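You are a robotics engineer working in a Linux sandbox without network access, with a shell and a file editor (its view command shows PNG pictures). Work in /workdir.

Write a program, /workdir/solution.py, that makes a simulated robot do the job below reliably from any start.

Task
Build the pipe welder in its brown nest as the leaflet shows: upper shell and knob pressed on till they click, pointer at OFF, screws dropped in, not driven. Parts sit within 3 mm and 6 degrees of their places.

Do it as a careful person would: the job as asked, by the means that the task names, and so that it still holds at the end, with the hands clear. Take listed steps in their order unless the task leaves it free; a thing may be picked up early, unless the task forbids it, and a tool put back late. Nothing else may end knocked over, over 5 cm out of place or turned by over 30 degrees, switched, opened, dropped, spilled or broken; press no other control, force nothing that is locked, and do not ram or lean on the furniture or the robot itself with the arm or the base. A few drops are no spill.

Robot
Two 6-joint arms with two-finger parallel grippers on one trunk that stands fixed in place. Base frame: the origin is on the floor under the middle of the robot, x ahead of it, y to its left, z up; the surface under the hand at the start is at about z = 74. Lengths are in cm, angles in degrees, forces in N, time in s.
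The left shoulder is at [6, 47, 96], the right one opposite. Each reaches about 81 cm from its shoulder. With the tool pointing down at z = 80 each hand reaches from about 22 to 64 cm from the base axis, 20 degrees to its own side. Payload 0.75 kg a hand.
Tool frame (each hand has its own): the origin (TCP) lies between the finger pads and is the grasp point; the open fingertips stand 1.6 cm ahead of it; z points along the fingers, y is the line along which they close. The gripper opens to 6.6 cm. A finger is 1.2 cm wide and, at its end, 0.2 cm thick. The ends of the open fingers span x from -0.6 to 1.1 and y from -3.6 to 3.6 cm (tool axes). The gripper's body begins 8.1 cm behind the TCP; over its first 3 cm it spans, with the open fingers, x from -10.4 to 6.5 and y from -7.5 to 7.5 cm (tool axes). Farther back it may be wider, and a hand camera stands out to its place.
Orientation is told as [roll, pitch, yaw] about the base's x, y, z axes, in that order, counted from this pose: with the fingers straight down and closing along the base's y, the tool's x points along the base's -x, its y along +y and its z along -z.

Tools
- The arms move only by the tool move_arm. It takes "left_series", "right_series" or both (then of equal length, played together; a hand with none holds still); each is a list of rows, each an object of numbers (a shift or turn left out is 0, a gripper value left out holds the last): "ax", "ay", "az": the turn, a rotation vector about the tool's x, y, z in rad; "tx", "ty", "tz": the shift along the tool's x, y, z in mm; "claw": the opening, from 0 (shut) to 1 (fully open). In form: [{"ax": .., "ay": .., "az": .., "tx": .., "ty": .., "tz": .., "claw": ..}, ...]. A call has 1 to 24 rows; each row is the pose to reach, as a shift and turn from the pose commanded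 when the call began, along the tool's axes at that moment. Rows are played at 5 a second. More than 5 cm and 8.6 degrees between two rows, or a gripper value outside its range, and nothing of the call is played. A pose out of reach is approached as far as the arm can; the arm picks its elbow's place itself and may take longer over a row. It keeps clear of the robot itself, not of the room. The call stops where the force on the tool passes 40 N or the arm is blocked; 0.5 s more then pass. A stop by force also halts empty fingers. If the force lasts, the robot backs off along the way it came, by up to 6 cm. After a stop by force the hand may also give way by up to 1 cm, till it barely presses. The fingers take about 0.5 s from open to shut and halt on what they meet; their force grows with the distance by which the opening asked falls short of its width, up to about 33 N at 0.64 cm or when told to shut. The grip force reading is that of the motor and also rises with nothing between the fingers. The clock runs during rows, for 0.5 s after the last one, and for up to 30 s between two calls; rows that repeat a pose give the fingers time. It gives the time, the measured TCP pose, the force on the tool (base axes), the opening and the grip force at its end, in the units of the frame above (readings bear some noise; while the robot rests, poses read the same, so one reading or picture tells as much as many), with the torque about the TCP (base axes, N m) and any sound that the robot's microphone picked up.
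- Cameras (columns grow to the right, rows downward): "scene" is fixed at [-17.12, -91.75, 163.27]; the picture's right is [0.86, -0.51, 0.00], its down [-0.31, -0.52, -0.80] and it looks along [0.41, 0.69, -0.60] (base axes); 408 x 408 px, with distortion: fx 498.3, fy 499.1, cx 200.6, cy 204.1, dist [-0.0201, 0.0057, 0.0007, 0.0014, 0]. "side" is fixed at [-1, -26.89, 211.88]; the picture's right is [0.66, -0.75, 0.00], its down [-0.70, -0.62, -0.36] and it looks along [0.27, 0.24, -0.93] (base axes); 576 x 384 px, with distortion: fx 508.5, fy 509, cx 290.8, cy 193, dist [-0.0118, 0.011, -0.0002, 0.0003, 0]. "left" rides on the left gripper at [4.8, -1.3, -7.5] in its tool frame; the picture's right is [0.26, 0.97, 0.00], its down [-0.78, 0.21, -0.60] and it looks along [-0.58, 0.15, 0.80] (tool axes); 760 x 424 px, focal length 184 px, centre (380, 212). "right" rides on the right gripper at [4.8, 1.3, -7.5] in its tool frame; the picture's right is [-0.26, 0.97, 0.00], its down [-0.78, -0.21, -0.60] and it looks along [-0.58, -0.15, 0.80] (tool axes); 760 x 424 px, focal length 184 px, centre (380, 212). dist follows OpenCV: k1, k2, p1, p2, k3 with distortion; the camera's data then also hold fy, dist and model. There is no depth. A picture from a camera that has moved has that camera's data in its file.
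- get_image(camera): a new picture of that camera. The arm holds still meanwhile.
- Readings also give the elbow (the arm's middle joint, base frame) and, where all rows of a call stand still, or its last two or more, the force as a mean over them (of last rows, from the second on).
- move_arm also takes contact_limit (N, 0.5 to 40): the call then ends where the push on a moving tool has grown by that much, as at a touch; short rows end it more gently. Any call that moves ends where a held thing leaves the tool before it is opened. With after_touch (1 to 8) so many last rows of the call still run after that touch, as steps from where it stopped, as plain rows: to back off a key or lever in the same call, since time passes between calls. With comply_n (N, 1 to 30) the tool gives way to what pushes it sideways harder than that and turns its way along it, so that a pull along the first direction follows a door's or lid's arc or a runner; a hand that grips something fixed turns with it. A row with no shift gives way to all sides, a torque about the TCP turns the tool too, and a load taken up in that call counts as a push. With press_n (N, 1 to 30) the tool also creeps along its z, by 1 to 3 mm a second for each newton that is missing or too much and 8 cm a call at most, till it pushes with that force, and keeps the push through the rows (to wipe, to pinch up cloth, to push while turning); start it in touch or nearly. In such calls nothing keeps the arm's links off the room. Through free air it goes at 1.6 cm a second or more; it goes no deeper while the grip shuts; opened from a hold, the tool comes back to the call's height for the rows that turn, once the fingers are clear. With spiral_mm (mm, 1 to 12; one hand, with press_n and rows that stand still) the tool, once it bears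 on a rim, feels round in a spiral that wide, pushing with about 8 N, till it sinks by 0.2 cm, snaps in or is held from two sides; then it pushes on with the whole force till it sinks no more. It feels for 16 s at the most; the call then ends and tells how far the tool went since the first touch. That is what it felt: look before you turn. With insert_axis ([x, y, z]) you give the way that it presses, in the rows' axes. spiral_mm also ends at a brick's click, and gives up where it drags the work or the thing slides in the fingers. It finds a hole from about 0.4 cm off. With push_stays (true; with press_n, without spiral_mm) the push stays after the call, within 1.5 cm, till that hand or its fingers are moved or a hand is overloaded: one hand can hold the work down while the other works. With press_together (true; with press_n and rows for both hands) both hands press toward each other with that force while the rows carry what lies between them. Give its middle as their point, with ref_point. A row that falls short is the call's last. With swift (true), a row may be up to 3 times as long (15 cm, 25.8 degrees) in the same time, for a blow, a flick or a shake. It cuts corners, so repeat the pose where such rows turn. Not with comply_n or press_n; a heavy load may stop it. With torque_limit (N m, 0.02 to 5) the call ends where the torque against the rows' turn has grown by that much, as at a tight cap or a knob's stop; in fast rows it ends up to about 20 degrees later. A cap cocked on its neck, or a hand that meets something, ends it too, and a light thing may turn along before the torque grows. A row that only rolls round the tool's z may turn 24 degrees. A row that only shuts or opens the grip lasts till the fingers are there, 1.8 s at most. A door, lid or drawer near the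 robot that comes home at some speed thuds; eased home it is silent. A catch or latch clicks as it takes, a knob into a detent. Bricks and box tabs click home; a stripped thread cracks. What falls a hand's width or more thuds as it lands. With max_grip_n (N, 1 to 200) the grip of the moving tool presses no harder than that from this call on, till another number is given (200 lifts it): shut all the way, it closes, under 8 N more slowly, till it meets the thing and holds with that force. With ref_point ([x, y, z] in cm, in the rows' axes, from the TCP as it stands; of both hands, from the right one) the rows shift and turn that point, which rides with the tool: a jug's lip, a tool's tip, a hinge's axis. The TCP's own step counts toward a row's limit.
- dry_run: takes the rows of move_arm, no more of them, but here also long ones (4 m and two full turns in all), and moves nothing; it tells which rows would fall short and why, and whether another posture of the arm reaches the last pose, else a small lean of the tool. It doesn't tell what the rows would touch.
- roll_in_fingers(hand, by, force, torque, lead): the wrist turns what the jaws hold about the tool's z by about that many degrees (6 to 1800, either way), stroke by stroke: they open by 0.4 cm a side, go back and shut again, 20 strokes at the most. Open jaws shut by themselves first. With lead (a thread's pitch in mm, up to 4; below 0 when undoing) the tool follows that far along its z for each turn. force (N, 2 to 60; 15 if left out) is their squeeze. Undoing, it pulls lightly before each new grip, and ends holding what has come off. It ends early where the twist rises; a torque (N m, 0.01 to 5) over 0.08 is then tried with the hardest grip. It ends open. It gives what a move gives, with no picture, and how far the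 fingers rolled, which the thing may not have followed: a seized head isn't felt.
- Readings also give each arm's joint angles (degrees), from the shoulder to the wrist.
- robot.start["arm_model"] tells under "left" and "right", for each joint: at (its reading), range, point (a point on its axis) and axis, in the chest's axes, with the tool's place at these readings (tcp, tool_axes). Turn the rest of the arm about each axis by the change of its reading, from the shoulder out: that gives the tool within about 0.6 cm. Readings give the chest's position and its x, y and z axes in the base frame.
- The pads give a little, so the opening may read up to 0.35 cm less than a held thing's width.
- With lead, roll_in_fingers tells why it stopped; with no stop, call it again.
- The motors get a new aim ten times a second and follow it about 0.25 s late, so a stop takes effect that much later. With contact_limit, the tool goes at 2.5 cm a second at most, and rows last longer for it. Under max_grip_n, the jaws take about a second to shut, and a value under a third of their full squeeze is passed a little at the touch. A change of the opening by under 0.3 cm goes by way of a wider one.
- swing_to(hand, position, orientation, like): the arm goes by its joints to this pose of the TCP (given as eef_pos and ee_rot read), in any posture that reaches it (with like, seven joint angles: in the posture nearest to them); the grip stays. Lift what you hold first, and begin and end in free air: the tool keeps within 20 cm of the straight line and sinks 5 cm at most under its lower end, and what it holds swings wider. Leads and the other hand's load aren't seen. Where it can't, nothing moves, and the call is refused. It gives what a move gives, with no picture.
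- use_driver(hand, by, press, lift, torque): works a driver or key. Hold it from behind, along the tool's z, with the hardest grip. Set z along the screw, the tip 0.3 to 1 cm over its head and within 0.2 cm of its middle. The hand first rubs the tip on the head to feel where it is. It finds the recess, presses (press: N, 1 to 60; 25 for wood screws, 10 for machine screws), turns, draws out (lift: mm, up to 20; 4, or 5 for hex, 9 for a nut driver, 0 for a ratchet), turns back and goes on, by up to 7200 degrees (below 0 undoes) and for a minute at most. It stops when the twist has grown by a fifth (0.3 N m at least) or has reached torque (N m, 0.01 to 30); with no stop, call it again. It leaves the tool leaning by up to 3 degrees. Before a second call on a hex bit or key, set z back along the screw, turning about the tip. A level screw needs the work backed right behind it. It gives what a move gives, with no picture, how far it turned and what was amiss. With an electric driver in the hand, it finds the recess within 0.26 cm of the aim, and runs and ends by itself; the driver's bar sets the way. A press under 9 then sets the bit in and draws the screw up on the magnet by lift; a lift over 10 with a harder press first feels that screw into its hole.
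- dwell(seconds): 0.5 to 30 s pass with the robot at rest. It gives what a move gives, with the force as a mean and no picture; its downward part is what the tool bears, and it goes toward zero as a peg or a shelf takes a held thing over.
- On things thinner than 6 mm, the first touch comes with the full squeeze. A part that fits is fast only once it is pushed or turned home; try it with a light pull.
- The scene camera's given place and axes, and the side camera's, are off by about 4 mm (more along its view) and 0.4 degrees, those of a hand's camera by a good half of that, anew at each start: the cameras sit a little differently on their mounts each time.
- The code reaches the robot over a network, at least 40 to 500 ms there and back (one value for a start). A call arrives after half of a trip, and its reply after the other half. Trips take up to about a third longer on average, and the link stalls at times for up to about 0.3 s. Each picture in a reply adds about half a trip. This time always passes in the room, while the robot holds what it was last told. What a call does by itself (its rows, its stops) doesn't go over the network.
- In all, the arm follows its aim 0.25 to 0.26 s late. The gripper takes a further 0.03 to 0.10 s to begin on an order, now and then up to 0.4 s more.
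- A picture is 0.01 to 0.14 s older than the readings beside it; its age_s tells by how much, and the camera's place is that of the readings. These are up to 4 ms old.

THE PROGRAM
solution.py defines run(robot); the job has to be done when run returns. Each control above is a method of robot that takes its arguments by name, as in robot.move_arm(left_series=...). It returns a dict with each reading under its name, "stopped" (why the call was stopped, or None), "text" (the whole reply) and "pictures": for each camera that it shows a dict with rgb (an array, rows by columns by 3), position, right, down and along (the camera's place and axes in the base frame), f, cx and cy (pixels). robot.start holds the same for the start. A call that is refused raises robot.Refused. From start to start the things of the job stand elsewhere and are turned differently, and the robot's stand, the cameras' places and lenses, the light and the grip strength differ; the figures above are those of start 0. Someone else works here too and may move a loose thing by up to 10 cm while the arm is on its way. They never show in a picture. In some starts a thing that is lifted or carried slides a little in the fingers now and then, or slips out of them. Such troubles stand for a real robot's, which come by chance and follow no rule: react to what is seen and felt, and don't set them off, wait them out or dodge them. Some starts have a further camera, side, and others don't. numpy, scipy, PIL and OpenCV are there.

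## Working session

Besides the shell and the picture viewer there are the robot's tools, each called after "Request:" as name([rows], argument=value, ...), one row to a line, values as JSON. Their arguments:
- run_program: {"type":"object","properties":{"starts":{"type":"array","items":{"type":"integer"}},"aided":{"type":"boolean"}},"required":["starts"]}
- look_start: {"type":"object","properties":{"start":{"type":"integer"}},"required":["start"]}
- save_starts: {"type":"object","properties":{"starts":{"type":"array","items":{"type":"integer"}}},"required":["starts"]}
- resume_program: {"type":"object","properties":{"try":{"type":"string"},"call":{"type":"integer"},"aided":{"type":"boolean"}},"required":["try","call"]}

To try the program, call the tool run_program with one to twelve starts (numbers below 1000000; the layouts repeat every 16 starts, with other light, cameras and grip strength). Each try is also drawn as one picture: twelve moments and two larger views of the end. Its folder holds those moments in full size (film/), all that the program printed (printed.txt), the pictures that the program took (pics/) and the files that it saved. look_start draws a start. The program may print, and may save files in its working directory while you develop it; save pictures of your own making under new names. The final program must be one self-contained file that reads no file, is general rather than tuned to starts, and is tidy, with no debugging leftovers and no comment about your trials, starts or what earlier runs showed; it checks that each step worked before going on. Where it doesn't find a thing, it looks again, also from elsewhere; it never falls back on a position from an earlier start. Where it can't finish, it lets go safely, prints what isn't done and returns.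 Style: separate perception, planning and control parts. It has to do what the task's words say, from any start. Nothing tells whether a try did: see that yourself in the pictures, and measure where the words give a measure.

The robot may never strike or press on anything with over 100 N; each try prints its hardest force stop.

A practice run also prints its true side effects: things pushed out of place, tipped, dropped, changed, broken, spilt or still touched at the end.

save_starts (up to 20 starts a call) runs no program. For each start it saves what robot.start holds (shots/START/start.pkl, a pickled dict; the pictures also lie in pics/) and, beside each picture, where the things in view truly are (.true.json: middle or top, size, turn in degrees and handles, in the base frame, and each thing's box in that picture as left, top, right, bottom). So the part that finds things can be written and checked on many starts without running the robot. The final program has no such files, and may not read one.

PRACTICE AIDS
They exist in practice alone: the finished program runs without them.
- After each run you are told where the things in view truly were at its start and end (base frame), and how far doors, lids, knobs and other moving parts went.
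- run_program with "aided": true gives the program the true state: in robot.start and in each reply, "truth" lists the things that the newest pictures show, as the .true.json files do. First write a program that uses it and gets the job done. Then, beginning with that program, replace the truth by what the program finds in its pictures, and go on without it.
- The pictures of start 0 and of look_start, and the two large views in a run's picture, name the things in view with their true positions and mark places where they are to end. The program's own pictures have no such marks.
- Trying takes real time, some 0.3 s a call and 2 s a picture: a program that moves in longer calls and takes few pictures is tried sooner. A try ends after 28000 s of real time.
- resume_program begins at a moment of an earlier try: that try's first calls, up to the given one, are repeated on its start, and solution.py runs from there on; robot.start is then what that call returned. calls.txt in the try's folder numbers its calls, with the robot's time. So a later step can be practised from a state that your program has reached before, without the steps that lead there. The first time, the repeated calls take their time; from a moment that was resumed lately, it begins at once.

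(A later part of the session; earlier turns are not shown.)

```bash
cd /workdir; cat src/b_shapes.py
```

```text
# ======================================================================================
# Shapes: the fingers, the work station and the parts
# ======================================================================================

BLACK, DARK, WHITE, GREY = (35, 35, 37), (46, 46, 47), (245, 244, 240), (185, 186, 184)
BROWN, BENCH, STEEL = (142, 99, 79), (140, 160, 144), (195, 195, 195)
YELLOW, RED, GREEN = (248, 208, 35), (185, 65, 66), (65, 155, 90)
ORANGE, BLUE, BRASS = (230, 148, 70), (82, 122, 195), (192, 165, 92)

TIP_Z = 1.6
TIP_X = 0.35
FINGER_SIDE = np.array([
    (-0.13, 1.585, 0.2), (-2.66, -5.35, 2.3), (-2.6, -7.05, 2.73), (1.87, -7.05, 2.73), (1.92, -5.92, 2.69),
    (2.384, -5.675, 2.69), (2.663, -5.291, 2.69), (2.73, -4.82, 2.69), (2.567, -4.374, 2.69), (2.15, -3.93, 2.6),
    (1.86, -3.53, 2.48), (0.84, 1.605, 0.2)])


def fingers(gap):
    """Both fingers in the tool's frame. They taper, so that their tips stand closest together."""
    side, outer = FINGER_SIDE[:, :2], gap / 2 + FINGER_SIDE[:, 2]
    inner = gap / 2 + 0.102 * (TIP_Z - side[:, 1])
    pair = loft([(side, -outer), (side, -inner)], BLACK) + loft([(side, inner), (side, outer)], BLACK)
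    return pair.moved(turn("x", 90))


BENCH_Z = 74.0
NEST = (-17.5, 17.5, -7.5, 7.5, 1.0)
RACK = (-10.5, 10.5, 11.7, 15.32, 0.4)
TRAY = (21.0, 40.0, 0.5, 17.52, 0.6)
REST = (-40.0, -21.0, 0.5, 7.52, 0.6)
PINS = [(3.41, 5.97), (9.81, 4.95), (11.01, 0.51), (5.98, -3.2), (0.76, -3.2), (3.5, -5.92)]


def plate(bounds, colour, screw_colour):
    x0, x1, y0, y1, top = bounds
    edge = rectangle(x0, x1, y0, y1)
    layers = [(0.14, 0), (0.042, 0.042), (0, 0.14), (0, top - 0.14), (0.042, top - 0.042), (0.14, top)]
    heads = [decal(circle(x, y, 0.4, 10), top + 0.05, screw_colour)
             for x in (x0 + 0.8, x1 - 0.8) for y in (y0 + 0.8, y1 - 0.8)]
    return join([loft([(inset(edge, depth), z) for depth, z in layers], colour)] + heads)


def station_shape():
    """The fixed plates. Their frame lies on the bench under the nest: x along it, y toward the rack."""
    pin = lathe([(0.4, 1.0), (0.4, 1.78), (0.23, 2.11)], GREY, 10)
    holder = lathe([(0.6, 0.6), (0.6, 1.5)], (205, 205, 202), 12)
    return join([plate(NEST, BROWN, STEEL), plate(RACK, BROWN, STEEL), plate(REST, BROWN, STEEL),
                 plate(TRAY, (217, 220, 218), (130, 130, 130)),
                 decal(rectangle(-4.52, -0.98, 0.79, 4.83), 1.07, WHITE),
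                 block(-12.5, -10.5, 1.61, 4.0, 1.0, 2.05, WHITE), block(-36.7, -34.7, 2.8, 5.2, 0.6, 1.63, WHITE),
                 block(-8.25, 8.25, 12.82, 14.23, 0.4, 1.68, BROWN),
                 block(34.75, 35.25, 12.44, 15.96, 0.6, 1.36, (170, 170, 170))]
                + [pin.at(x, y) for x, y in PINS] + [holder.at(x, 3.5) for x in (23.6, 28.2)])


STATION = station_shape()
PLATES = join([block(*bounds[:4], 0, bounds[4], colour) for bounds, colour in (
    (NEST, BROWN), (RACK, BROWN), (REST, BROWN), (TRAY, (217, 220, 218)))])
BENCH_TOP = join([decal(rectangle(x0, x1, -19.8, 50), -0.01, colour) for x0, x1, colour in (
    (-70, 43, BENCH), (43, 43.8, (60, 50, 40)), (43.8, 50, (179, 159, 124)))])
LEAFLET_SLOPE = 63.5
LEAFLET = block(-21, 21, 0, 29.7, -0.3, 0, WHITE).moved(turn("x", LEAFLET_SLOPE))
LEAFLET_ROOM = join([block(-21.7, 21.7, 0.48 * z - 0.7, 20, z, z + 1, WHITE) for z in range(28)])

SHELL_EDGE = np.array([(-7.04, 5.55), (-7.04, -4.62), (-6.64, -5.39), (-2.78, -5.51), (-2.65, -0.56), (-2.1, 0.45),
                       (-1.24, 0.98), (6.29, 0.97), (6.94, 1.25), (6.97, 3.66), (5.82, 4.42), (-1.8, 4.55),
                       (-2.64, 5.47)])
NOTCHES = {0: (1, 4.11, 1.51), 8: (1, 1.69, 3.28), 10: (0, 4.15, 2.56)}
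SCREW_HOLES = [(-4.735, 4.935), (-5.17, 0.16), (-6.26, -4.875), (-3.362, -4.995), (5.24, 3.445)]
FLOOR = 0.3


def shell_wall(layers, notch_z):
    """A shell's wall through (inset, height) layers; its notches reach from the rim to notch_z."""
    points, notched = [], []
    for number, (start, end) in enumerate(zip(SHELL_EDGE, np.roll(SHELL_EDGE, -1, 0))):
        points.append(start)
        notched.append([False])
        if number in NOTCHES:
            axis, *marks = NOTCHES[number]
            points += [start + (end - start) * (mark - start[axis]) / (end[axis] - start[axis]) for mark in marks]
            notched += [[False, True], [True, False]]
    repeats, cut = [len(marks) for marks in notched], np.concatenate(notched)
    return loft([(np.repeat(inset(np.array(points), depth), repeats, 0), np.where(cut & rim, notch_z, z))
                 for depth, z, rim in layers], YELLOW, caps=False)


def lower_shell_shape():
    top, hole = 1.89, (70, 45, 15)
    wall = shell_wall([(0.83, 0, False), (0.25, 0.25, False), (0, 0.83, False), (0, top, True), (0.24, top, True),
                       (0.24, 0.83, False), (0.42, 0.42, False), (0.83, FLOOR, False)], 1.2)
    boss = lathe([(0.365, FLOOR), (0.365, 1.86)], YELLOW, 12) + decal(circle(0, 0, 0.085, 6), 1.86, hole)
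    sockets = [join([lathe([(0.485, FLOOR), (0.485, 0.79)], YELLOW), decal(circle(0, 0, 0.485), 0.79, colour),
                     decal(circle(0, 0, 0.3, 12), 0.794, YELLOW), decal(circle(0, 0, 0.24, 12), 0.798, hole)]
                    ).at(-3.92, y) for y, colour in ((2.15, RED), (3.48, GREEN))]
    pockets = [fence(rectangle(*box), inset(rectangle(*box), 0.14), FLOOR, z, YELLOW) for box, z in (
        ((-6.13, -3.78, -3.95, -0.6), 1.09), ((-1.62, 0.34, 1.42, 3.98), 1.0), ((0.62, 1.78, 1.62, 3.78), 1.0))]
    ribs = [block(2.46, 4.24, 3.34, 3.64, FLOOR, 1.2, YELLOW), block(5.84, 6.14, 1.6, 3.39, FLOOR, 1.2, YELLOW)]
    post = prism(np.array([(-0.395, -1.84), (0.395, -1.84), (0.395, -1.1), (0.14, -1.1), (0.14, -1.63),
                           (-0.14, -1.63), (-0.14, -1.1), (-0.395, -1.1)]), FLOOR, 1.49, YELLOW)
    posts = [post.moved(flat_pose(-5.98, 2.81, 0, yaw)) for yaw in (0, 180)]
    return join([wall, decal(inset(SHELL_EDGE, 0.83), FLOOR - 0.004, YELLOW)] + sockets + pockets + ribs + posts
                + [boss.at(x, y) for x, y in SCREW_HOLES])


def upper_shell_shape():
    top, radius, hole = 1.91, 0.79, (60, 35, 12)
    rounding = [(inset(SHELL_EDGE, radius * (1 - np.cos(angle))), top - radius * (1 - np.sin(angle)))
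                for angle in np.radians([0, 30, 60, 90])]
    return join([shell_wall([(0, 0, True), (0, top - radius, False)], 0.62), loft(rounding, YELLOW, caps=False),
                 decal(inset(SHELL_EDGE, radius), top - 0.004, YELLOW),
                 decal(rectangle(-0.72, 3.86, 1.05, 2.63), top + 0.01, (95, 93, 90)),
                 decal(circle(-4.955, -2.78, 0.37, 12), top, hole)]
                + [decal(circle(*SCREW_HOLES[number], 0.185, 10), top, hole) for number in (1, 4)]
                + [lathe([(0.362, 1.2), (0.362, top + 0.01)], YELLOW, 12).at(*SCREW_HOLES[number])
                   for number in (0, 2, 3)])


def heater_shape():
    half = [(1.6, 2.59), (-3.22, 2.59), (-8.0, 1.29), (-8.49, 0.69)]
    flange = prism(rectangle(-3.48, -0.05, -2.68, 2.68, 0.44), 6.48, 7.53, DARK).moved(turn("y", 90))
    return join([prism(np.array(half + [(x, -y) for x, y in half[::-1]]), 1.0, 2.56, STEEL), flange,
                 block(1.6, 6.48, -2.69, 2.69, 0, 3.48, (115, 142, 162)),
                 block(7.17, 7.84, -1.59, 1.59, 3.36, 3.51, STEEL),
                 block(7.53, 8.28, -1.2, 1.2, 1.1, 2.6, DARK), block(8.28, 8.53, -1.66, 1.66, 0.6, 2.99, DARK)]
                + [decal(circle(x, 0, 0.453, 12), 2.56, (65, 68, 67)) for x in (-7.31, -4.11, -0.72)]
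                + [decal(rectangle(x - 0.076, x + 0.076, -1.48, 1.48), 3.48, (65, 85, 100)) for x in (4.1, 5.1, 6.1)])


def thermostat_shape():
    return join([block(-0.99, 0.99, -1.48, 1.48, 0, 0.26, STEEL), block(-0.95, 0.95, -1.43, 0.25, 0.26, 1.45, STEEL),
                 lathe([(0.3, 1.45), (0.3, 4.03), (0.2, 4.2)], BRASS, 12).at(0, -0.49),
                 lathe([(0.51, 0.26), (0.51, 1.39)], WHITE, 12).at(0, 0.915)]
                + [block(-0.92, 0.92, 0.66, 1.17, z - 0.04, z, (195, 140, 102)) for z in (0.68, 1.08)])


def necked_shape(back):
    """The body, neck and flange that the rocker switch and the mains inlet share."""
    return join([block(0, 0.85, -0.94, 0.94, 0, 1.29, DARK), block(0.85, 1.25, -0.757, 0.757, 0, 1.29, DARK),
                 block(1.25, 1.48, -1.036, 1.036, 0, 1.5, DARK)]).at(back)


def inlet_shape():
    rings = [decal(circle(-0.7, y, radius, 12), 0.75 + 0.004 * layer, colour).moved(turn("y", 90))
             for y in (-0.404, 0.404)
             for layer, (radius, colour) in enumerate([(0.358, (130, 130, 130)), (0.248, DARK), (0.117, BRASS)])]
    return join([necked_shape(-0.73)] + rings)


def capacitor_shape():
    end = decal(rectangle(-0.2, 0.2, -0.61, 0.61), 0.98, (62, 92, 162))
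    return join([block(-0.38, 0.38, -0.88, 0.88, -0.98, 0.98, BLUE), end, end.moved(turn("x", 180))]).at(0, 0, 0.98)


def indicator_shape(colour):
    return lathe([(0.12, 0), (0.21, 0.17), (0.21, 0.55), (0.333, 0.55), (0.333, 0.73), (0.21, 0.73), (0.21, 2.72),
                  (0.12, 2.89)], colour, 12)


SHAPES = {
    "lower shell": lower_shell_shape(),
    "red indicator": indicator_shape(RED),
    "green indicator": indicator_shape(GREEN),
    "lamp keeper": join([block(-0.6, 0.6, -1.3, 1.3, 0, 1.19, DARK, 0.21)]
                        + [decal(circle(0, y, 0.267, 12), 1.19, (18, 18, 18)) for y in (-0.67, 0.67)]),
    "mica shield": block(-0.094, 0.094, -1.58, 1.58, 0, 2.79, (198, 182, 140)),
    "dial thermostat": thermostat_shape(),
    "shaft bush": fence(circle(0, 0, 0.7, 20), circle(0, 0, 0.335, 20), 0, 1.19, ORANGE),
    "terminal block": join([block(-0.786, 0.786, -1.09, 1.09, 0, 1.98, WHITE)]
                           + [decal(circle(x, y, 0.234, 10), 1.98, BRASS) for x in (-0.4, 0.4) for y in (-0.55, 0.55)]),
    "blue capacitor": capacitor_shape(),
    "rocker switch": necked_shape(-0.9) + block(0.58, 0.92, -0.74, 0.74, 0.27, 1.21, RED),
    "mains inlet": inlet_shape(),
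    "heater unit": heater_shape(),
    "upper shell": upper_shell_shape(),
    "pointer knob": join([lathe([(1.3, 0), (1.3, 0.86), (1.22, 1.0)], DARK, 24),
                          block(-1.125, 1.125, -0.282, 0.282, 1.0, 1.6, DARK),
                          decal(rectangle(0.22, 1.1, -0.108, 0.108), 1.6, WHITE)]),
    "screw": lathe([(0.15, 0), (0.15, 2.5), (0.275, 2.5), (0.275, 2.62), (0.17, 2.72)], STEEL, 10),
}


class Kind:
    """What the leaflet says of a part, and how it can be held.

    seat: its place in the lower shell's frame. entry: the height over the seat at which it begins to go in.
    turns: how many turns about its axis look alike. grips: the fingertips' middle, the direction in which
    they close (a yaw) and the width between them. spare: grips that serve only to set it down elsewhere.
    depth: how far the fingertips reach past a grip's point. flips: whether both its ends are alike.
    home: its stand in the station's frame, if it has one. nose: the point that has to find the way in.
    slant: how far a part without a chamfer is tipped, so that one edge goes in first.
    drop: how far over its seat it may be let go. buttons: the points at which it is pressed till it clicks.
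    """

    def __init__(self, shape, seat, entry, turns, grips, spare=(), home=None, nose=(0, 0, 0), slant=0.0, drop=0.0,
                 buttons=(), depth=0.0, flips=False):
        self.shape, self.seat, self.entry, self.turns = SHAPES[shape], flat_pose(*seat), entry, turns
        self.grips, self.spare, self.slant, self.drop, self.buttons = grips, list(spare), slant, drop, buttons
        self.depth, self.flips = depth, flips
        self.home, self.nose = None if home is None else flat_pose(*home), np.array(nose, float)
        self.low, self.high = self.shape.corners().min(0), self.shape.corners().max(0)
        self.middle = (self.low + self.high) / 2
        self.radius = length(self.high - self.low) / 2
        self.footprint = 0.6 * np.sort(self.high - self.low)[1:].prod()
        self.big, self.screw, self.stem = self.radius > 4, shape == "screw", shape.endswith("indicator")
        self.skin = self.shape.skin(0.5 if self.big else 0.2)
        self.colours = self.shape.main_colours()

    def alike(self, flipped=False):
        """The turns after which the part looks the same; if flipped, also those that swap its ends."""
        turns = [turn("z", 360 * k / self.turns) for k in range(self.turns)]
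        flip = pose(self.middle) @ turn("x", 180) @ pose(-self.middle)
        return turns + [flip @ other for other in turns if flipped and self.flips]

    def distance(self, place, other):
        """How far apart two poses of the part are at its farthest corner."""
        corners = np.array(list(itertools.product(*zip(self.low, self.high))))
        return min(np.linalg.norm(apply(place @ alike, corners) - apply(other, corners), axis=1).max()
                   for alike in self.alike(True))

    def sides(self):
        """The ways in which the part can lie, upright first, each with how many turns then look alike."""
        if self.big:
            return [(pose(), 1)]
        yaws = {1: (0, 90, 180, 270), 2: (0, 90)}.get(self.turns, (0,))
        return ([(pose(), self.turns)] + [(turn("x", 90) @ turn("z", yaw), 1) for yaw in yaws]
                + [(turn("x", 180), self.turns)] * (not self.flips))


ROUND = 24
SHELL_IN_NEST = flat_pose(8.245, 0.0, 1.04)
STEM_GRIP = [((0, 0, 1.95), 0, 0.42)]
KINDS = {
    "lower shell": Kind("lower shell", (0, 0, 0), 0.9, 1,
                        [((-0.2, 2.74, 1.0), 90, 3.55), ((-4.86, -1.6, 1.0), 0, 4.37)]),
    "red indicator": Kind("red indicator", (-3.92, 2.15, 0), 0.79, ROUND, STEM_GRIP, home=(28.2, 3.5, 0.8), drop=0.2),
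    "green indicator": Kind("green indicator", (-3.92, 3.48, 0), 0.79, ROUND, STEM_GRIP, home=(23.6, 3.5, 0.8), drop=0.2),
    "lamp keeper": Kind("lamp keeper", (-3.92, 2.815, 0.83), 2.0, 2, [((0, 0, 0.45), 0, 1.2)],
                        [((0, 0, 0.5), 90, 2.6)], drop=0.4),
    "mica shield": Kind("mica shield", (-5.98, 2.81, FLOOR), 1.12, 2, [((0, 0, 1.9), 0, 0.19)],
                        [((0, 0, 1.6), 90, 3.16)], home=(34.95, 14.2, 0.6), slant=2.5, drop=0.1, flips=True),
    "dial thermostat": Kind("dial thermostat", (-4.955, -2.275, FLOOR), 0.76, 1, [((0, -0.5, 0.95), 0, 1.9)],
                            [((0, -0.49, 2.6), yaw, 0.6) for yaw in range(0, 180, 30)], slant=2.5),
    "shaft bush": Kind("shaft bush", (-4.955, -2.765, 1.8), 2.65, ROUND, [((0, 0, 0.45), 0, 1.4)], drop=1.2,
                       flips=True),
    "terminal block": Kind("terminal block", (-0.64, 2.7, FLOOR), 0.65, 2,
                           [((0, 0, 1.05), 0, 1.58), ((0, 0, 1.5), 90, 2.18)], slant=3),
    "blue capacitor": Kind("blue capacitor", (1.2, 2.7, FLOOR), 0.67, 2,
                           [((0, 0, 1.3), 90, 1.76), ((0, 0, 1.45), 0, 0.76)], slant=4, flips=True),
    "rocker switch": Kind("rocker switch", (3.42, 4.22, 1.2, 90), 0.66, 1,
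                          [((-0.45, 0, 0.8), 90, 1.88), ((-0.15, 0, 0.8), 0, 1.82)]),
    "mains inlet": Kind("mains inlet", (6.5, 2.485, 1.2), 0.66, 1,
                        [((0.01, 0, 0.6), 0, 1.48), ((-0.3, 0, 0.8), 90, 1.88)]),
    "heater unit": Kind("heater unit", (-15.0, 2.81, 0.03), 1.26, 1, [((2.6, 0, 1.7), 90, 5.38)], nose=(8.4, 0, 0.6)),
    "upper shell": Kind("upper shell", (0, 0, 1.89), 0.8, 1,
                        [((-0.3, 2.74, 0.45), 90, 3.55), ((-4.86, -1.6, 0.45), 0, 4.37)], nose=(-2.5, 0.5, 0), drop=0.15,
                        buttons=[(-3.3, 1.8, 1.91), (0.5, 3.2, 1.91), (-4.9, -1.0, 1.91), (-5.2, 3.0, 1.91)]),
    "pointer knob": Kind("pointer knob", (-4.955, -2.775, 3.85), 0.65, 1, [((0, 0, 1.1), 90, 0.56)]
                         + [((0, 0, 0.35), yaw, 2.6) for yaw in (0, 45, 90, 135)], buttons=[(0, 0, 1.6)]),
}
KINDS.update({"screw %d" % (number + 1): Kind("screw", hole + (1.86,), 1.95, ROUND, [((0, 0, 2.56), 0, 0.55)],
                                              home=(3.5 * (number - 2), 13.52, 0.4), drop=0.5, depth=0.55)
              for number, hole in enumerate(SCREW_HOLES)})
```

```bash
cd /workdir; cat src/g_arm.py src/h_plan.py
```

```text
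FULL_GAP = 6.6
TIP = np.array([TIP_X, 0.0, TIP_Z])


class Mishap(Exception):
    """A step can't go on as planned."""


class Arm:
    """Moves a hand to true poses, allowing for the sag and the friction of its joints."""

    def __init__(self, robot, side, sounds):
        self.robot, self.side, self.sounds = robot, side, sounds
        self.chain = Chain(robot.start["arm_model"][side], robot.start["chest position"])
        self.calibration = Calibration(self.chain)
        self._take(robot.start)
        self.camera = HandCamera(robot.start["pictures"][side], self.read_pose, self.calibration)
        self.heading = np.zeros(6)
        self.trim = np.zeros(3)
        self.aim, self.aim_lost = self._command(self.joints, self.heading), True

    def _take(self, reply):
        angles = Rotation.from_euler("xyz", reply[self.side + "_ee_rot"], degrees=True)
        self.read_pose = pose(reply[self.side + "_eef_pos"], angles.as_matrix()) @ DOWN
        self.joints = self.chain.solve(self.read_pose)
        self.gap = reply[self.side + "_finger_gap"]
        self.force, self.grip = np.array(reply[self.side + "_contact_force"]), reply[self.side + "_grip_force"]
        self.reply = reply
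        self.sounds += re.findall("snap|pop", str(reply.get("heard", "")))

    @property
    def tool(self):
        return self.calibration.tool(self.joints)

    def _slack(self, joints):
        """How far each joint sags from its command, and how far friction holds it to either side of that."""
        tool, points, _ = self.chain.frames(joints)
        outward = about_z(np.radians(joints[0]))[:, 0]
        elbow, wrist, hand = (np.array([points[2], points[3], tool[:3, 3]]) - points[0]) @ outward / 50
        sag = np.array([0, 0.38 * elbow + 0.66 * wrist + 0.33 * hand, 1.0 * (wrist - elbow) + 0.2 * (hand - elbow),
                        0, 0.6 * (hand - wrist) - 0.12, 0])
        return sag, np.array([0.17, 0.3, 0.25, 0.15, 0.28, 0.2]) + 0.45 * np.abs(sag)

    def _command(self, joints, heading):
        """The pose to command so that joints moving with a heading (-1 to 1 each) come to these angles."""
        sag, friction = self._slack(joints)
        return shifted(self.chain.forward(joints - sag + heading * friction), self.trim)

    def _send(self, aims, gap=None, **options):
        """Plays commanded poses."""
        steps, last = [], self.aim
        for aim in aims:
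            count = int(max(length(aim[:3, 3] - last[:3, 3]) / 4.8, angle_between(last, aim) / 8.3)) + 1
            steps += [blend(last, aim, (k + 1) / count) for k in range(count)]
            last = aim
        for first in range(0, len(steps), 24):
            rows = []
            for aim in steps[first:first + 24]:
                step = inverse(self.aim) @ aim
                rows.append(dict(zip(("tx", "ty", "tz", "ax", "ay", "az"),
                                     np.r_[10 * step[:3, 3], spin_vector(step)].tolist())))
                if gap is not None:
                    rows[-1]["claw"] = float(np.clip(gap / FULL_GAP, 0, 1))
            self._take(self.robot.move_arm(**{self.side + "_series": rows}, **options))
            self.aim = aim
            if self.reply["stopped"]:
                self.heading, self.trim, self.aim = np.zeros(6), np.zeros(3), self.read_pose
                self.aim_lost = True
                raise Mishap(self.reply["stopped"])

    def _follow(self, path, gap=None, **options):
        """Leads the joints through a list of angles."""
        aims, last = [], self.joints
        for joints in path:
            self.heading = np.clip(self.heading + (joints - last) / 0.15, -1, 1)
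            aims.append(self._command(joints, self.heading))
            last = joints
        self._send(aims, gap, **options)

    def _line(self, start, end, step):
        """The joints along a straight line of the tool; it slows down toward its end."""
        count = int(max(length(end[:3, 3] - start[:3, 3]) / step, angle_between(start, end) / 6)) + 1
        shares = np.r_[np.arange(1, count), count - 0.35, count] / count
        return [self.calibration.joints(blend(start, end, share)) for share in shares]

    def glide(self, *tools, step=2.0, gap=None, **options):
        """Moves in straight lines through tool poses, by about step cm in a row."""
        path, last = [], self.tool
        for tool in tools:
            path += self._line(last, tool, step)
            last = tool
        self._follow(path, gap, **options)

    def _swing(self, start, end):
        """The joints along the way that turns them all evenly."""
        samples = [self.chain.forward(start + (end - start) * share) for share in np.linspace(0, 1, 9)]
        count = int(sum(max(length(b[:3, 3] - a[:3, 3]) / 4.0, angle_between(a, b) / 7.5)
                        for a, b in zip(samples, samples[1:]))) + 1
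        return [start + (end - start) * share for share in np.r_[0.4, np.arange(1, count), count - 0.35, count] / count]

    def travel(self, tool, gap=None, cruise=0.0):
        """Moves through free air to a tool pose, crossing over with the fingertips no lower than a height."""
        if self.aim_lost:
            self.find_aim()
        self.trim = np.zeros(3)
        start = self.tool
        rise, over = (shifted(end, max(0.0, cruise - apply(end, TIP)[2]) * UP) for end in (start, tool))
        path = self._line(start, rise, 2.5)[:-2] + [self.calibration.joints(rise)]
        path += self._swing(path[-1], self.calibration.joints(over))
        if over[2, 3] > tool[2, 3] + 0.01:
            path += self._line(over, tool, 2.5)
        self._follow(path, gap)
        sag, friction = self._slack(self.joints)
        lag = np.clip(self.joints - self.chain.solve(self.aim), sag - friction - 0.3, sag + friction + 0.3)
        self.aim = self.chain.forward(self.joints - lag)
        droop = tool[2, 3] - self.tool[2, 3]
        self.trim = UP * (min(droop, 1.0) if droop > 0.2 else 0.0)

    def find_aim(self):
        """Gives the arm a known command again. The hand has to be in free air."""
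        aim = self._command(self.joints, np.zeros(6))
        angles = Rotation.from_matrix((aim @ DOWN)[:3, :3]).as_euler("xyz", degrees=True)
        self.aim_lost = False
        try:
            self._take(self.robot.swing_to(hand=self.side, position=aim[:3, 3].tolist(), orientation=angles.tolist(),
                                           like=self.reply[self.side + "_joint angles"]))
            self.aim = aim
        except self.robot.Refused:
            pass

    def push(self, *shifts, gap=None, **options):
        """Shifts the command as it stands by each of some vectors in turn, one in a row."""
        self._send([shifted(self.aim, shift) for shift in shifts], gap, **options)

    def sweep(self, *shifts):
        """Takes the fingertips to each of some offsets in turn: sideways by the wrist alone, up or down by the arm."""
        wrist = apply(self.aim, [0, 0, -self.chain.hand])
        lever = apply(self.aim, TIP) - wrist
        self._send([pose(wrist + shift * UP, spin(np.cross(UP, shift) / lever[2])) @ pose(-wrist) @ self.aim
                    for shift in shifts])

    def rise(self, height, gap=None):
        """Lifts the hand straight up, gently at first."""
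        start = self.tool
        lifts = [lift for lift in (0.15, 0.35, 0.6, 1.0, 1.6, 2.4, 3.5, 5.0, 7.0) if lift < height] + [height]
        self._follow([self.calibration.joints(shifted(start, lift * UP)) for lift in lifts], gap)

    def sink(self, depth, step=0.12):
        """Lowers the command of a hand that last moved down."""
        count = int(abs(depth) / step) + 1
        self.push(*[-UP * depth * (k + 1) / count for k in range(count)])

    def relax(self):
        """Stops pressing on what the hand touches."""
        self.heading = np.zeros(6)
        self._send([self._command(self.joints, self.heading)])

    def axes_at(self, tool):
        """Outward from the shoulder, sideways and up, as rows."""
        return about_z(np.radians(self.chain.bearing(tool[:3, 3]))).T

    def home_in(self, tool, point=TIP, across=0.08, along=0.12, tries=4, gap=None):
        """Brings a point of the tool to its place in a pose, always arriving from the same side.

        Returns what is left of the way.
        """
        outward, sideways, _ = self.axes_at(tool)
        side = sideways * (-1 if self.side == "right" else 1)
        for attempt in range(tries):
            run_up = shifted(tool, 0.9 * UP - 0.35 * outward + 0.35 * side)
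            path = self._line(self.tool, run_up, 1.5)[:-1]
            path[-1] = self.calibration.joints(run_up)
            path += [self.calibration.joints(shifted(tool, lift * UP + short * (side - outward)))
                     for lift, short in ((0.8, 0.1), (0.65, 0), (0.35, 0), (0.12, 0), (0, 0))]
            self._follow(path, gap)
            miss = apply(tool, point) - apply(self.tool, point)
            if self.force[2] > 5.5:
                self.trim = self.trim + max(miss[2], 0.15) * UP
            elif length(miss[:2]) < across and abs(miss[2]) < along:
                break
            else:
                self.trim = self.trim + np.clip(miss, -1, 1) * (1.0 if attempt == 0 else 0.75)
        return miss

    def set_gap(self, gap, **options):
        self._send([self.aim], gap, **options)

    def look(self):
        """A view from the hand's camera."""
        reply = self.robot.get_image(camera=self.side)
        self.sounds += re.findall("snap|pop", str(reply.get("heard", "")))
        picture = reply["pictures"][self.side]
        return picture, self.camera.view(picture, self.gap)
# ======================================================================================
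# Planning: grasps, and ways to bring a part to its seat
# ======================================================================================


def finger_points(gap):
    """Points on the fingers, in the tool's frame."""
    points = []
    for rise in np.r_[np.arange(0, 2.5, 0.2), np.arange(2.5, 7.1, 0.75)]:
        inner, outer = gap / 2 + 0.102 * rise, gap / 2 + 0.2 + 0.43 * min(rise, 5.6)
        xs = np.linspace(-0.13 - 0.365 * rise, 0.84 + (0.2 if rise < 5 else 0.3) * rise, 5 + int(rise))
        points += [(x, sign * y, TIP_Z - rise) for x in xs for y in (inner, outer) for sign in (-1, 1)]
    return np.array(points)


BODY_POINTS = np.array([(x, y, z) for z in (-8.1, -11.1, -15.0) for x, half in (
    (-10.4, 3.0), (-8.0, 3.0), (-5.5, 3.0), (-3.0, 7.5), (0.0, 7.5), (3.0, 7.5), (4.8, 3.5), (6.5, 3.5))
                        for y in np.linspace(-half, half, 7)])
BODY_GUARD = np.array([(9.1, 0, -9), (-6, 0, -9)] + [(x, side * y, -9) for side in (-1, 1)
                                                     for x, y in ((0, 10.7), (7, 7.5), (-4.5, 7.5))])
STAND_EDGE = 15.2
BENCH_EDGE = -19.0
LEANS = (0, 8, -8, 16, -16, 24, -24, 32, -32, 40, -38, 46, -44, 52)
OPENING, LETTING_GO = 0.9, 0.36
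DETOUR = 20.0


class Grasp:
    """A way to hold a part: hand is the tool's pose in the part's frame."""

    def __init__(self, cost, point, yaw, width, lean, back, spare):
        self.cost, self.point, self.width, self.lean, self.spare = cost, np.array(point, float), width, lean, spare
        self.hand = pose(point) @ turn("z", yaw - 90) @ DOWN @ turn("y", -lean) @ pose(-TIP - back * UP)

    def gap(self, twist=0.0):
        """The opening with which the fingers come down."""
        return min(self.width + OPENING + abs(twist) / 40, FULL_GAP)

    def twisted(self, place, twist):
        """The pose into which the closing fingers turn a part."""
        pivot = apply(place, self.point)
        return pose(pivot) @ turn("z", twist) @ pose(-pivot) @ place


def grasps_of(kind, upright=True):
    leans = LEANS if upright else LEANS + (90, -90, 70, -70, 110, -110, 136, -136, 128, -128, 142, -142)
    if kind.screw and upright:
        leans = [lean for lean in leans if lean >= 0]
    return [Grasp(3 * rank + 12 * back + kind.big * max(0, abs(lean) - 20), point, yaw + flip, width, lean,
                  back - kind.depth, rank >= len(kind.grips))
            for rank, (point, yaw, width) in enumerate(kind.grips + kind.spare) for flip in (0, 180) for lean in leans
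            for back in ((0,) if upright else (0, 0.2, 0.35))]


def tool_lean(tool):
    return 180 - lean_of(tool)


class Judge:
    """Rates poses of a hand among the things on the bench. Lower is better; None means impossible."""

    def __init__(self, relief):
        self.relief = relief
        self._fingers = {}

    def fingers_room(self, tool, gap, margin):
        gap = round(gap, 1)
        if gap not in self._fingers:
            self._fingers[gap] = finger_points(gap)
        return self.relief.room(apply(tool, self._fingers[gap]), margin)

    def widest(self, tool, width):
        """How wide there is room to open the fingers round a part."""
        spare = next((spare for spare in (1.2, 0.9, 0.7, 0.5) if self.fingers_room(tool, width + spare, 0.1) > 0), LETTING_GO)
        return min(width + spare, FULL_GAP)

    def reach(self, arm, tool, lift):
        chain = arm.chain
        if chain.stretch(tool) < -4:
            return None
        for height in (lift, 0):
            joints = arm.calibration.joints(shifted(tool, height * UP))
            read = chain.forward(joints)
            if not chain.reaches(read, 0.7) or apply(read, BODY_GUARD)[:, 0].min() < STAND_EDGE:
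                return None
        return (4 * max(0.0, 2.5 - chain.stretch(read)) + 1.5 * max(0.0, joints[1] - 65)
                + 0.2 * max(0.0, abs(joints[5]) - 140) + 0.5 * max(0.0, 30 - joints[4]))

    def hand(self, arm, tool, gap, lift, sink=0.0):
        """sink: how much higher than planned the hand may let go."""
        if tool[2, 2] > -0.56 or abs(tool[2, 1]) > 0.45:
            return None
        cost = self.reach(arm, tool, lift)
        if cost is None or self.relief.room(apply(tool, BODY_POINTS), 0.6) < 0.3:
            return None
        for margin, penalty in ((0.4, 0), (0.2, 4), (0.1, 10), (0.0, 25)):
            if self.fingers_room(tool, gap, margin) + sink > 0.02:
                return cost + penalty + 40 * abs(tool[2, 1])
        return None

    def best(self, arm, hand, places, gap, lift, lean_cost, sink=0.0):
        """The cost and the best of some poses of a part that look alike."""
        rated = []
        for place in places:
            tool = place @ hand
            cost = self.hand(arm, tool, gap, lift, sink)
            if cost is not None:
                spun = abs(arm.chain.solve(tool)[5])
                rated.append((cost + lean_cost * tool_lean(tool) + 0.01 * spun, place))
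        return min(rated, key=lambda item: item[0]) if rated else (None, None)

    def vantage(self, arm, point, distance, slope, spun, gap):
        """A free pose from which the camera has a point in view; slope tells how obliquely."""
        bearing = arm.chain.bearing(point)
        options = itertools.product(range(-20, 57, 4), range(-90, 91, 15), (0, 3, 6), (0, 2, 4, 6))
        for lean, swivel, farther, outward in sorted(options, key=lambda item: np.abs(item) @ (0.1, 0.05, 0.7, 0.7)):
            tool = turn("z", bearing) @ turn("y", -lean) @ turn("z", spun + swivel) @ DOWN
            aim = [4.8 - slope * (distance + farther), 0, distance + farther - 7.5]
            tool = shifted(tool, point + [outward, 0, 0] - apply(tool, aim))
            cost = self.reach(arm, tool, 0)
            if cost is not None and cost < 3 and self.relief.room(apply(tool, BODY_POINTS), 1.5) > 1.5 and \
                    self.fingers_room(tool, gap, 1.0) > 1:
                return tool
        return None

    def pressing(self, arms, point):
        """The arm and the pose with which shut fingertips best press on a point, or None."""
        rated = []
        for arm, lean in itertools.product(arms, LEANS[:9]):
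            hand = Grasp(0, (0, 0, 0.5 * abs(np.sin(np.radians(lean)))), 0, 0, lean, 0, False).hand
            cost, place = self.best(arm, hand, [flat_pose(*point, yaw) for yaw in range(0, 360, 20)], 0, 3.0, 0.5, 0.2)
            if cost is not None:
                rated.append((cost, arm, place @ hand))
        return min(rated, key=lambda item: item[0])[1:] if rated else None


class Move:
    """One pick and place: the arm, the grasp, and the part's pose before and after.

    twist: how far the closing fingers turn the part.
    """

    def __init__(self, cost, arm, grasp, start, twist, goal=None, to_seat=False):
        self.cost, self.arm, self.grasp, self.start, self.twist = cost, arm, grasp, start, twist
        self.goal, self.to_seat = goal, to_seat

    def ending(self, cost, goal, to_seat):
        return Move(self.cost + cost, self.arm, self.grasp, self.start, self.twist, goal, to_seat)


def cheapest(moves):
    return min((move for move in moves if move is not None), key=lambda move: move.cost, default=None)


class Planner:
    """Finds the next move for a part: straight to its seat, or to a free spot from which that is easier."""

    def __init__(self, scene, arms, name):
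        self.scene, self.arms, self.name, self.kind = scene, arms, name, KINDS[name]
        self.judge = Judge(scene.relief(without=[name]))
        self.place = scene.places[name]
        self.grasps = grasps_of(self.kind, lean_of(self.place) < 45)
        seats = [scene.seat(name) @ twist for twist in self.kind.alike()]
        self.endings = []
        for arm, grasp in itertools.product(arms, self.grasps):
            cost, goal = self.judge.best(arm, grasp.hand, seats, grasp.width + LETTING_GO, self.kind.entry + 1.5, 0.35,
                                         min(0.3, self.kind.entry / 2))
            if cost is not None and not grasp.spare:
                self.endings.append((cost, arm, grasp, goal))
        self.endings.sort(key=lambda item: item[0] + item[2].cost)

    def pick(self, arm, grasp, place, twists=(0,)):
        for twist in twists:
            starts = [place @ alike for alike in self.kind.alike(True)]
            turned = [grasp.twisted(start, twist) for start in starts] if twist else starts
            cost, best = self.judge.best(arm, grasp.hand, turned, grasp.gap(twist), 3.0, 0.2)
            if cost is not None:
                start = next(start for start, other in zip(starts, turned) if other is best)
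                return Move(cost + grasp.cost + abs(twist), arm, grasp, start, twist)
        return None

    def picks(self, place, count, twists=(0,)):
        moves = [self.pick(arm, grasp, place, twists) for arm, grasp in itertools.product(self.arms, self.grasps)]
        return sorted(filter(None, moves), key=lambda move: move.cost)[:count]

    def put(self, picks, spots):
        """The best move that sets the part down in one of some poses."""
        rated = [(pick, self.judge.best(pick.arm, pick.grasp.hand, spots, pick.grasp.gap(), 3.0, 0.2)) for pick in picks]
        return cheapest(pick.ending(cost + DETOUR, spot, False) for pick, (cost, spot) in rated if cost is not None)

    def direct(self, place):
        best = None
        for cost, arm, grasp, goal in self.endings:
            if best is not None and cost + grasp.cost >= best.cost:
                break
            pick = self.pick(arm, grasp, place)
            best = cheapest([best, pick and pick.ending(cost, goal, True)])
        return best

    def free_spots(self, side, near):
        """Poses of the part on one of its sides, on level ground with room round them, nearest to a point first."""
        kind, relief = self.kind, self.judge.relief
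        side = shifted(side, -apply(side, kind.middle) * [1, 1, 0] - apply(side, kind.skin)[:, 2].min() * UP)
        body = np.unique(np.round(apply(side, kind.skin) * [2, 2, 0]) / 2, axis=0)
        base = body * (0.6 if kind.big else 2.0)
        grid = np.array(list(itertools.product(np.arange(-36, 39, 2.0), np.arange(-15, 12, 2.0), [0.0])))
        grid[:, 2] = relief.height(apply(self.scene.station, grid), 0.0)[0]
        for x, y, level in grid[np.argsort(np.linalg.norm(apply(self.scene.station, grid) - near, axis=1))]:
            for yaw in range(0, 360, 30) if level < 1.1 else ():
                spot = flat_pose(x, y, level, yaw)
                points, spot = apply(spot, body), self.scene.station @ spot
                if points[:, 1].min() > BENCH_EDGE + 1 and points[:, 0].max() < 40 and \
                        relief.room(apply(spot, body), 0.8 if kind.big else 1.8) > -0.1 and \
                        relief.height(apply(spot, base), 0.0)[0].min() > level - 0.1:
                    yield spot @ side

    def detour(self, to_beat, twists=(0,)):
        """The best move to an upright pose from which the part can go to its seat."""
        picks = self.picks(self.place, None, twists)
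        picks = [pick for pick in picks if abs(pick.grasp.lean) < 56][:14]
        if not picks or not self.endings:
            return None
        best, floor = None, DETOUR + picks[0].cost + self.endings[0][0]
        for count, spot in enumerate(self.free_spots(pose(), self.place[:3, 3]) if floor < to_beat else ()):
            way = 0.05 * length(spot[:3, 3] - self.place[:3, 3]) + 0.01 * count
            if floor + way + 2 >= to_beat:
                break
            move = self.put(picks, [spot])
            onward = self.direct(spot) if move is not None and move.cost + way < to_beat else None
            if onward is not None and move.cost + onward.cost + way < to_beat:
                best, to_beat = move, move.cost + onward.cost + way
        return best

    def turn_round(self):
        """A move that lays a fallen part so that it can then be stood up."""
        picks = self.picks(self.place, 30)
        sides = [side for side, _ in self.kind.sides() if 45 < lean_of(side) < 135]
        if lean_of(self.place) < 135:
            sides = [min(sides, key=lambda side: length(side[2, :3] - self.place[2, :3]))]
        if self.kind.turns == ROUND:
            sides = [side @ alike for side in sides for alike in self.kind.alike()[::2]]
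        standing = [grasp for grasp in self.grasps if 36 < abs(grasp.lean) < 56]
        for side in sides if picks else ():
            handy = picks[0].arm.chain.shoulder * [1, 0.6, 0] + [32, 0, BENCH_Z]
            for spot in itertools.islice(self.free_spots(side, handy), 240):
                move = self.put(picks, [spot])
                if move is not None:
                    onward = filter(None, (self.pick(move.arm, grasp, spot) for grasp in standing))
                    upright = [shifted(turn("z", yaw), apply(spot, self.kind.middle) * [1, 1, 0]
                                       + apply(spot, self.kind.skin)[:, 2].min() * UP) for yaw in range(0, 360, 30)]
                    if self.put(list(onward), upright):
                        return move
        return None

    def put_back(self, move, held):
        """A move that stands a held part on the bench, with the hand turned as it was meant to be if need be."""
        for hand in (inverse(held), move.grasp.hand):
            for spot in itertools.islice(self.free_spots(pose(), self.place[:3, 3]), 600):
                if self.judge.hand(move.arm, spot @ hand, move.grasp.gap(), 3.0) is not None:
                    return Move(0, move.arm, move.grasp, self.place, 0, spot @ hand @ held)
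        return Move(0, move.arm, move.grasp, self.place, 0, move.start @ move.grasp.hand @ held)

    def next_move(self):
        if lean_of(self.place) > 45:
            return self.detour(np.inf) or self.turn_round()
        direct = self.direct(self.place)
        return self.detour(np.inf if direct is None else direct.cost) or direct or self.detour(np.inf, (14, -14, 28, -28))
```

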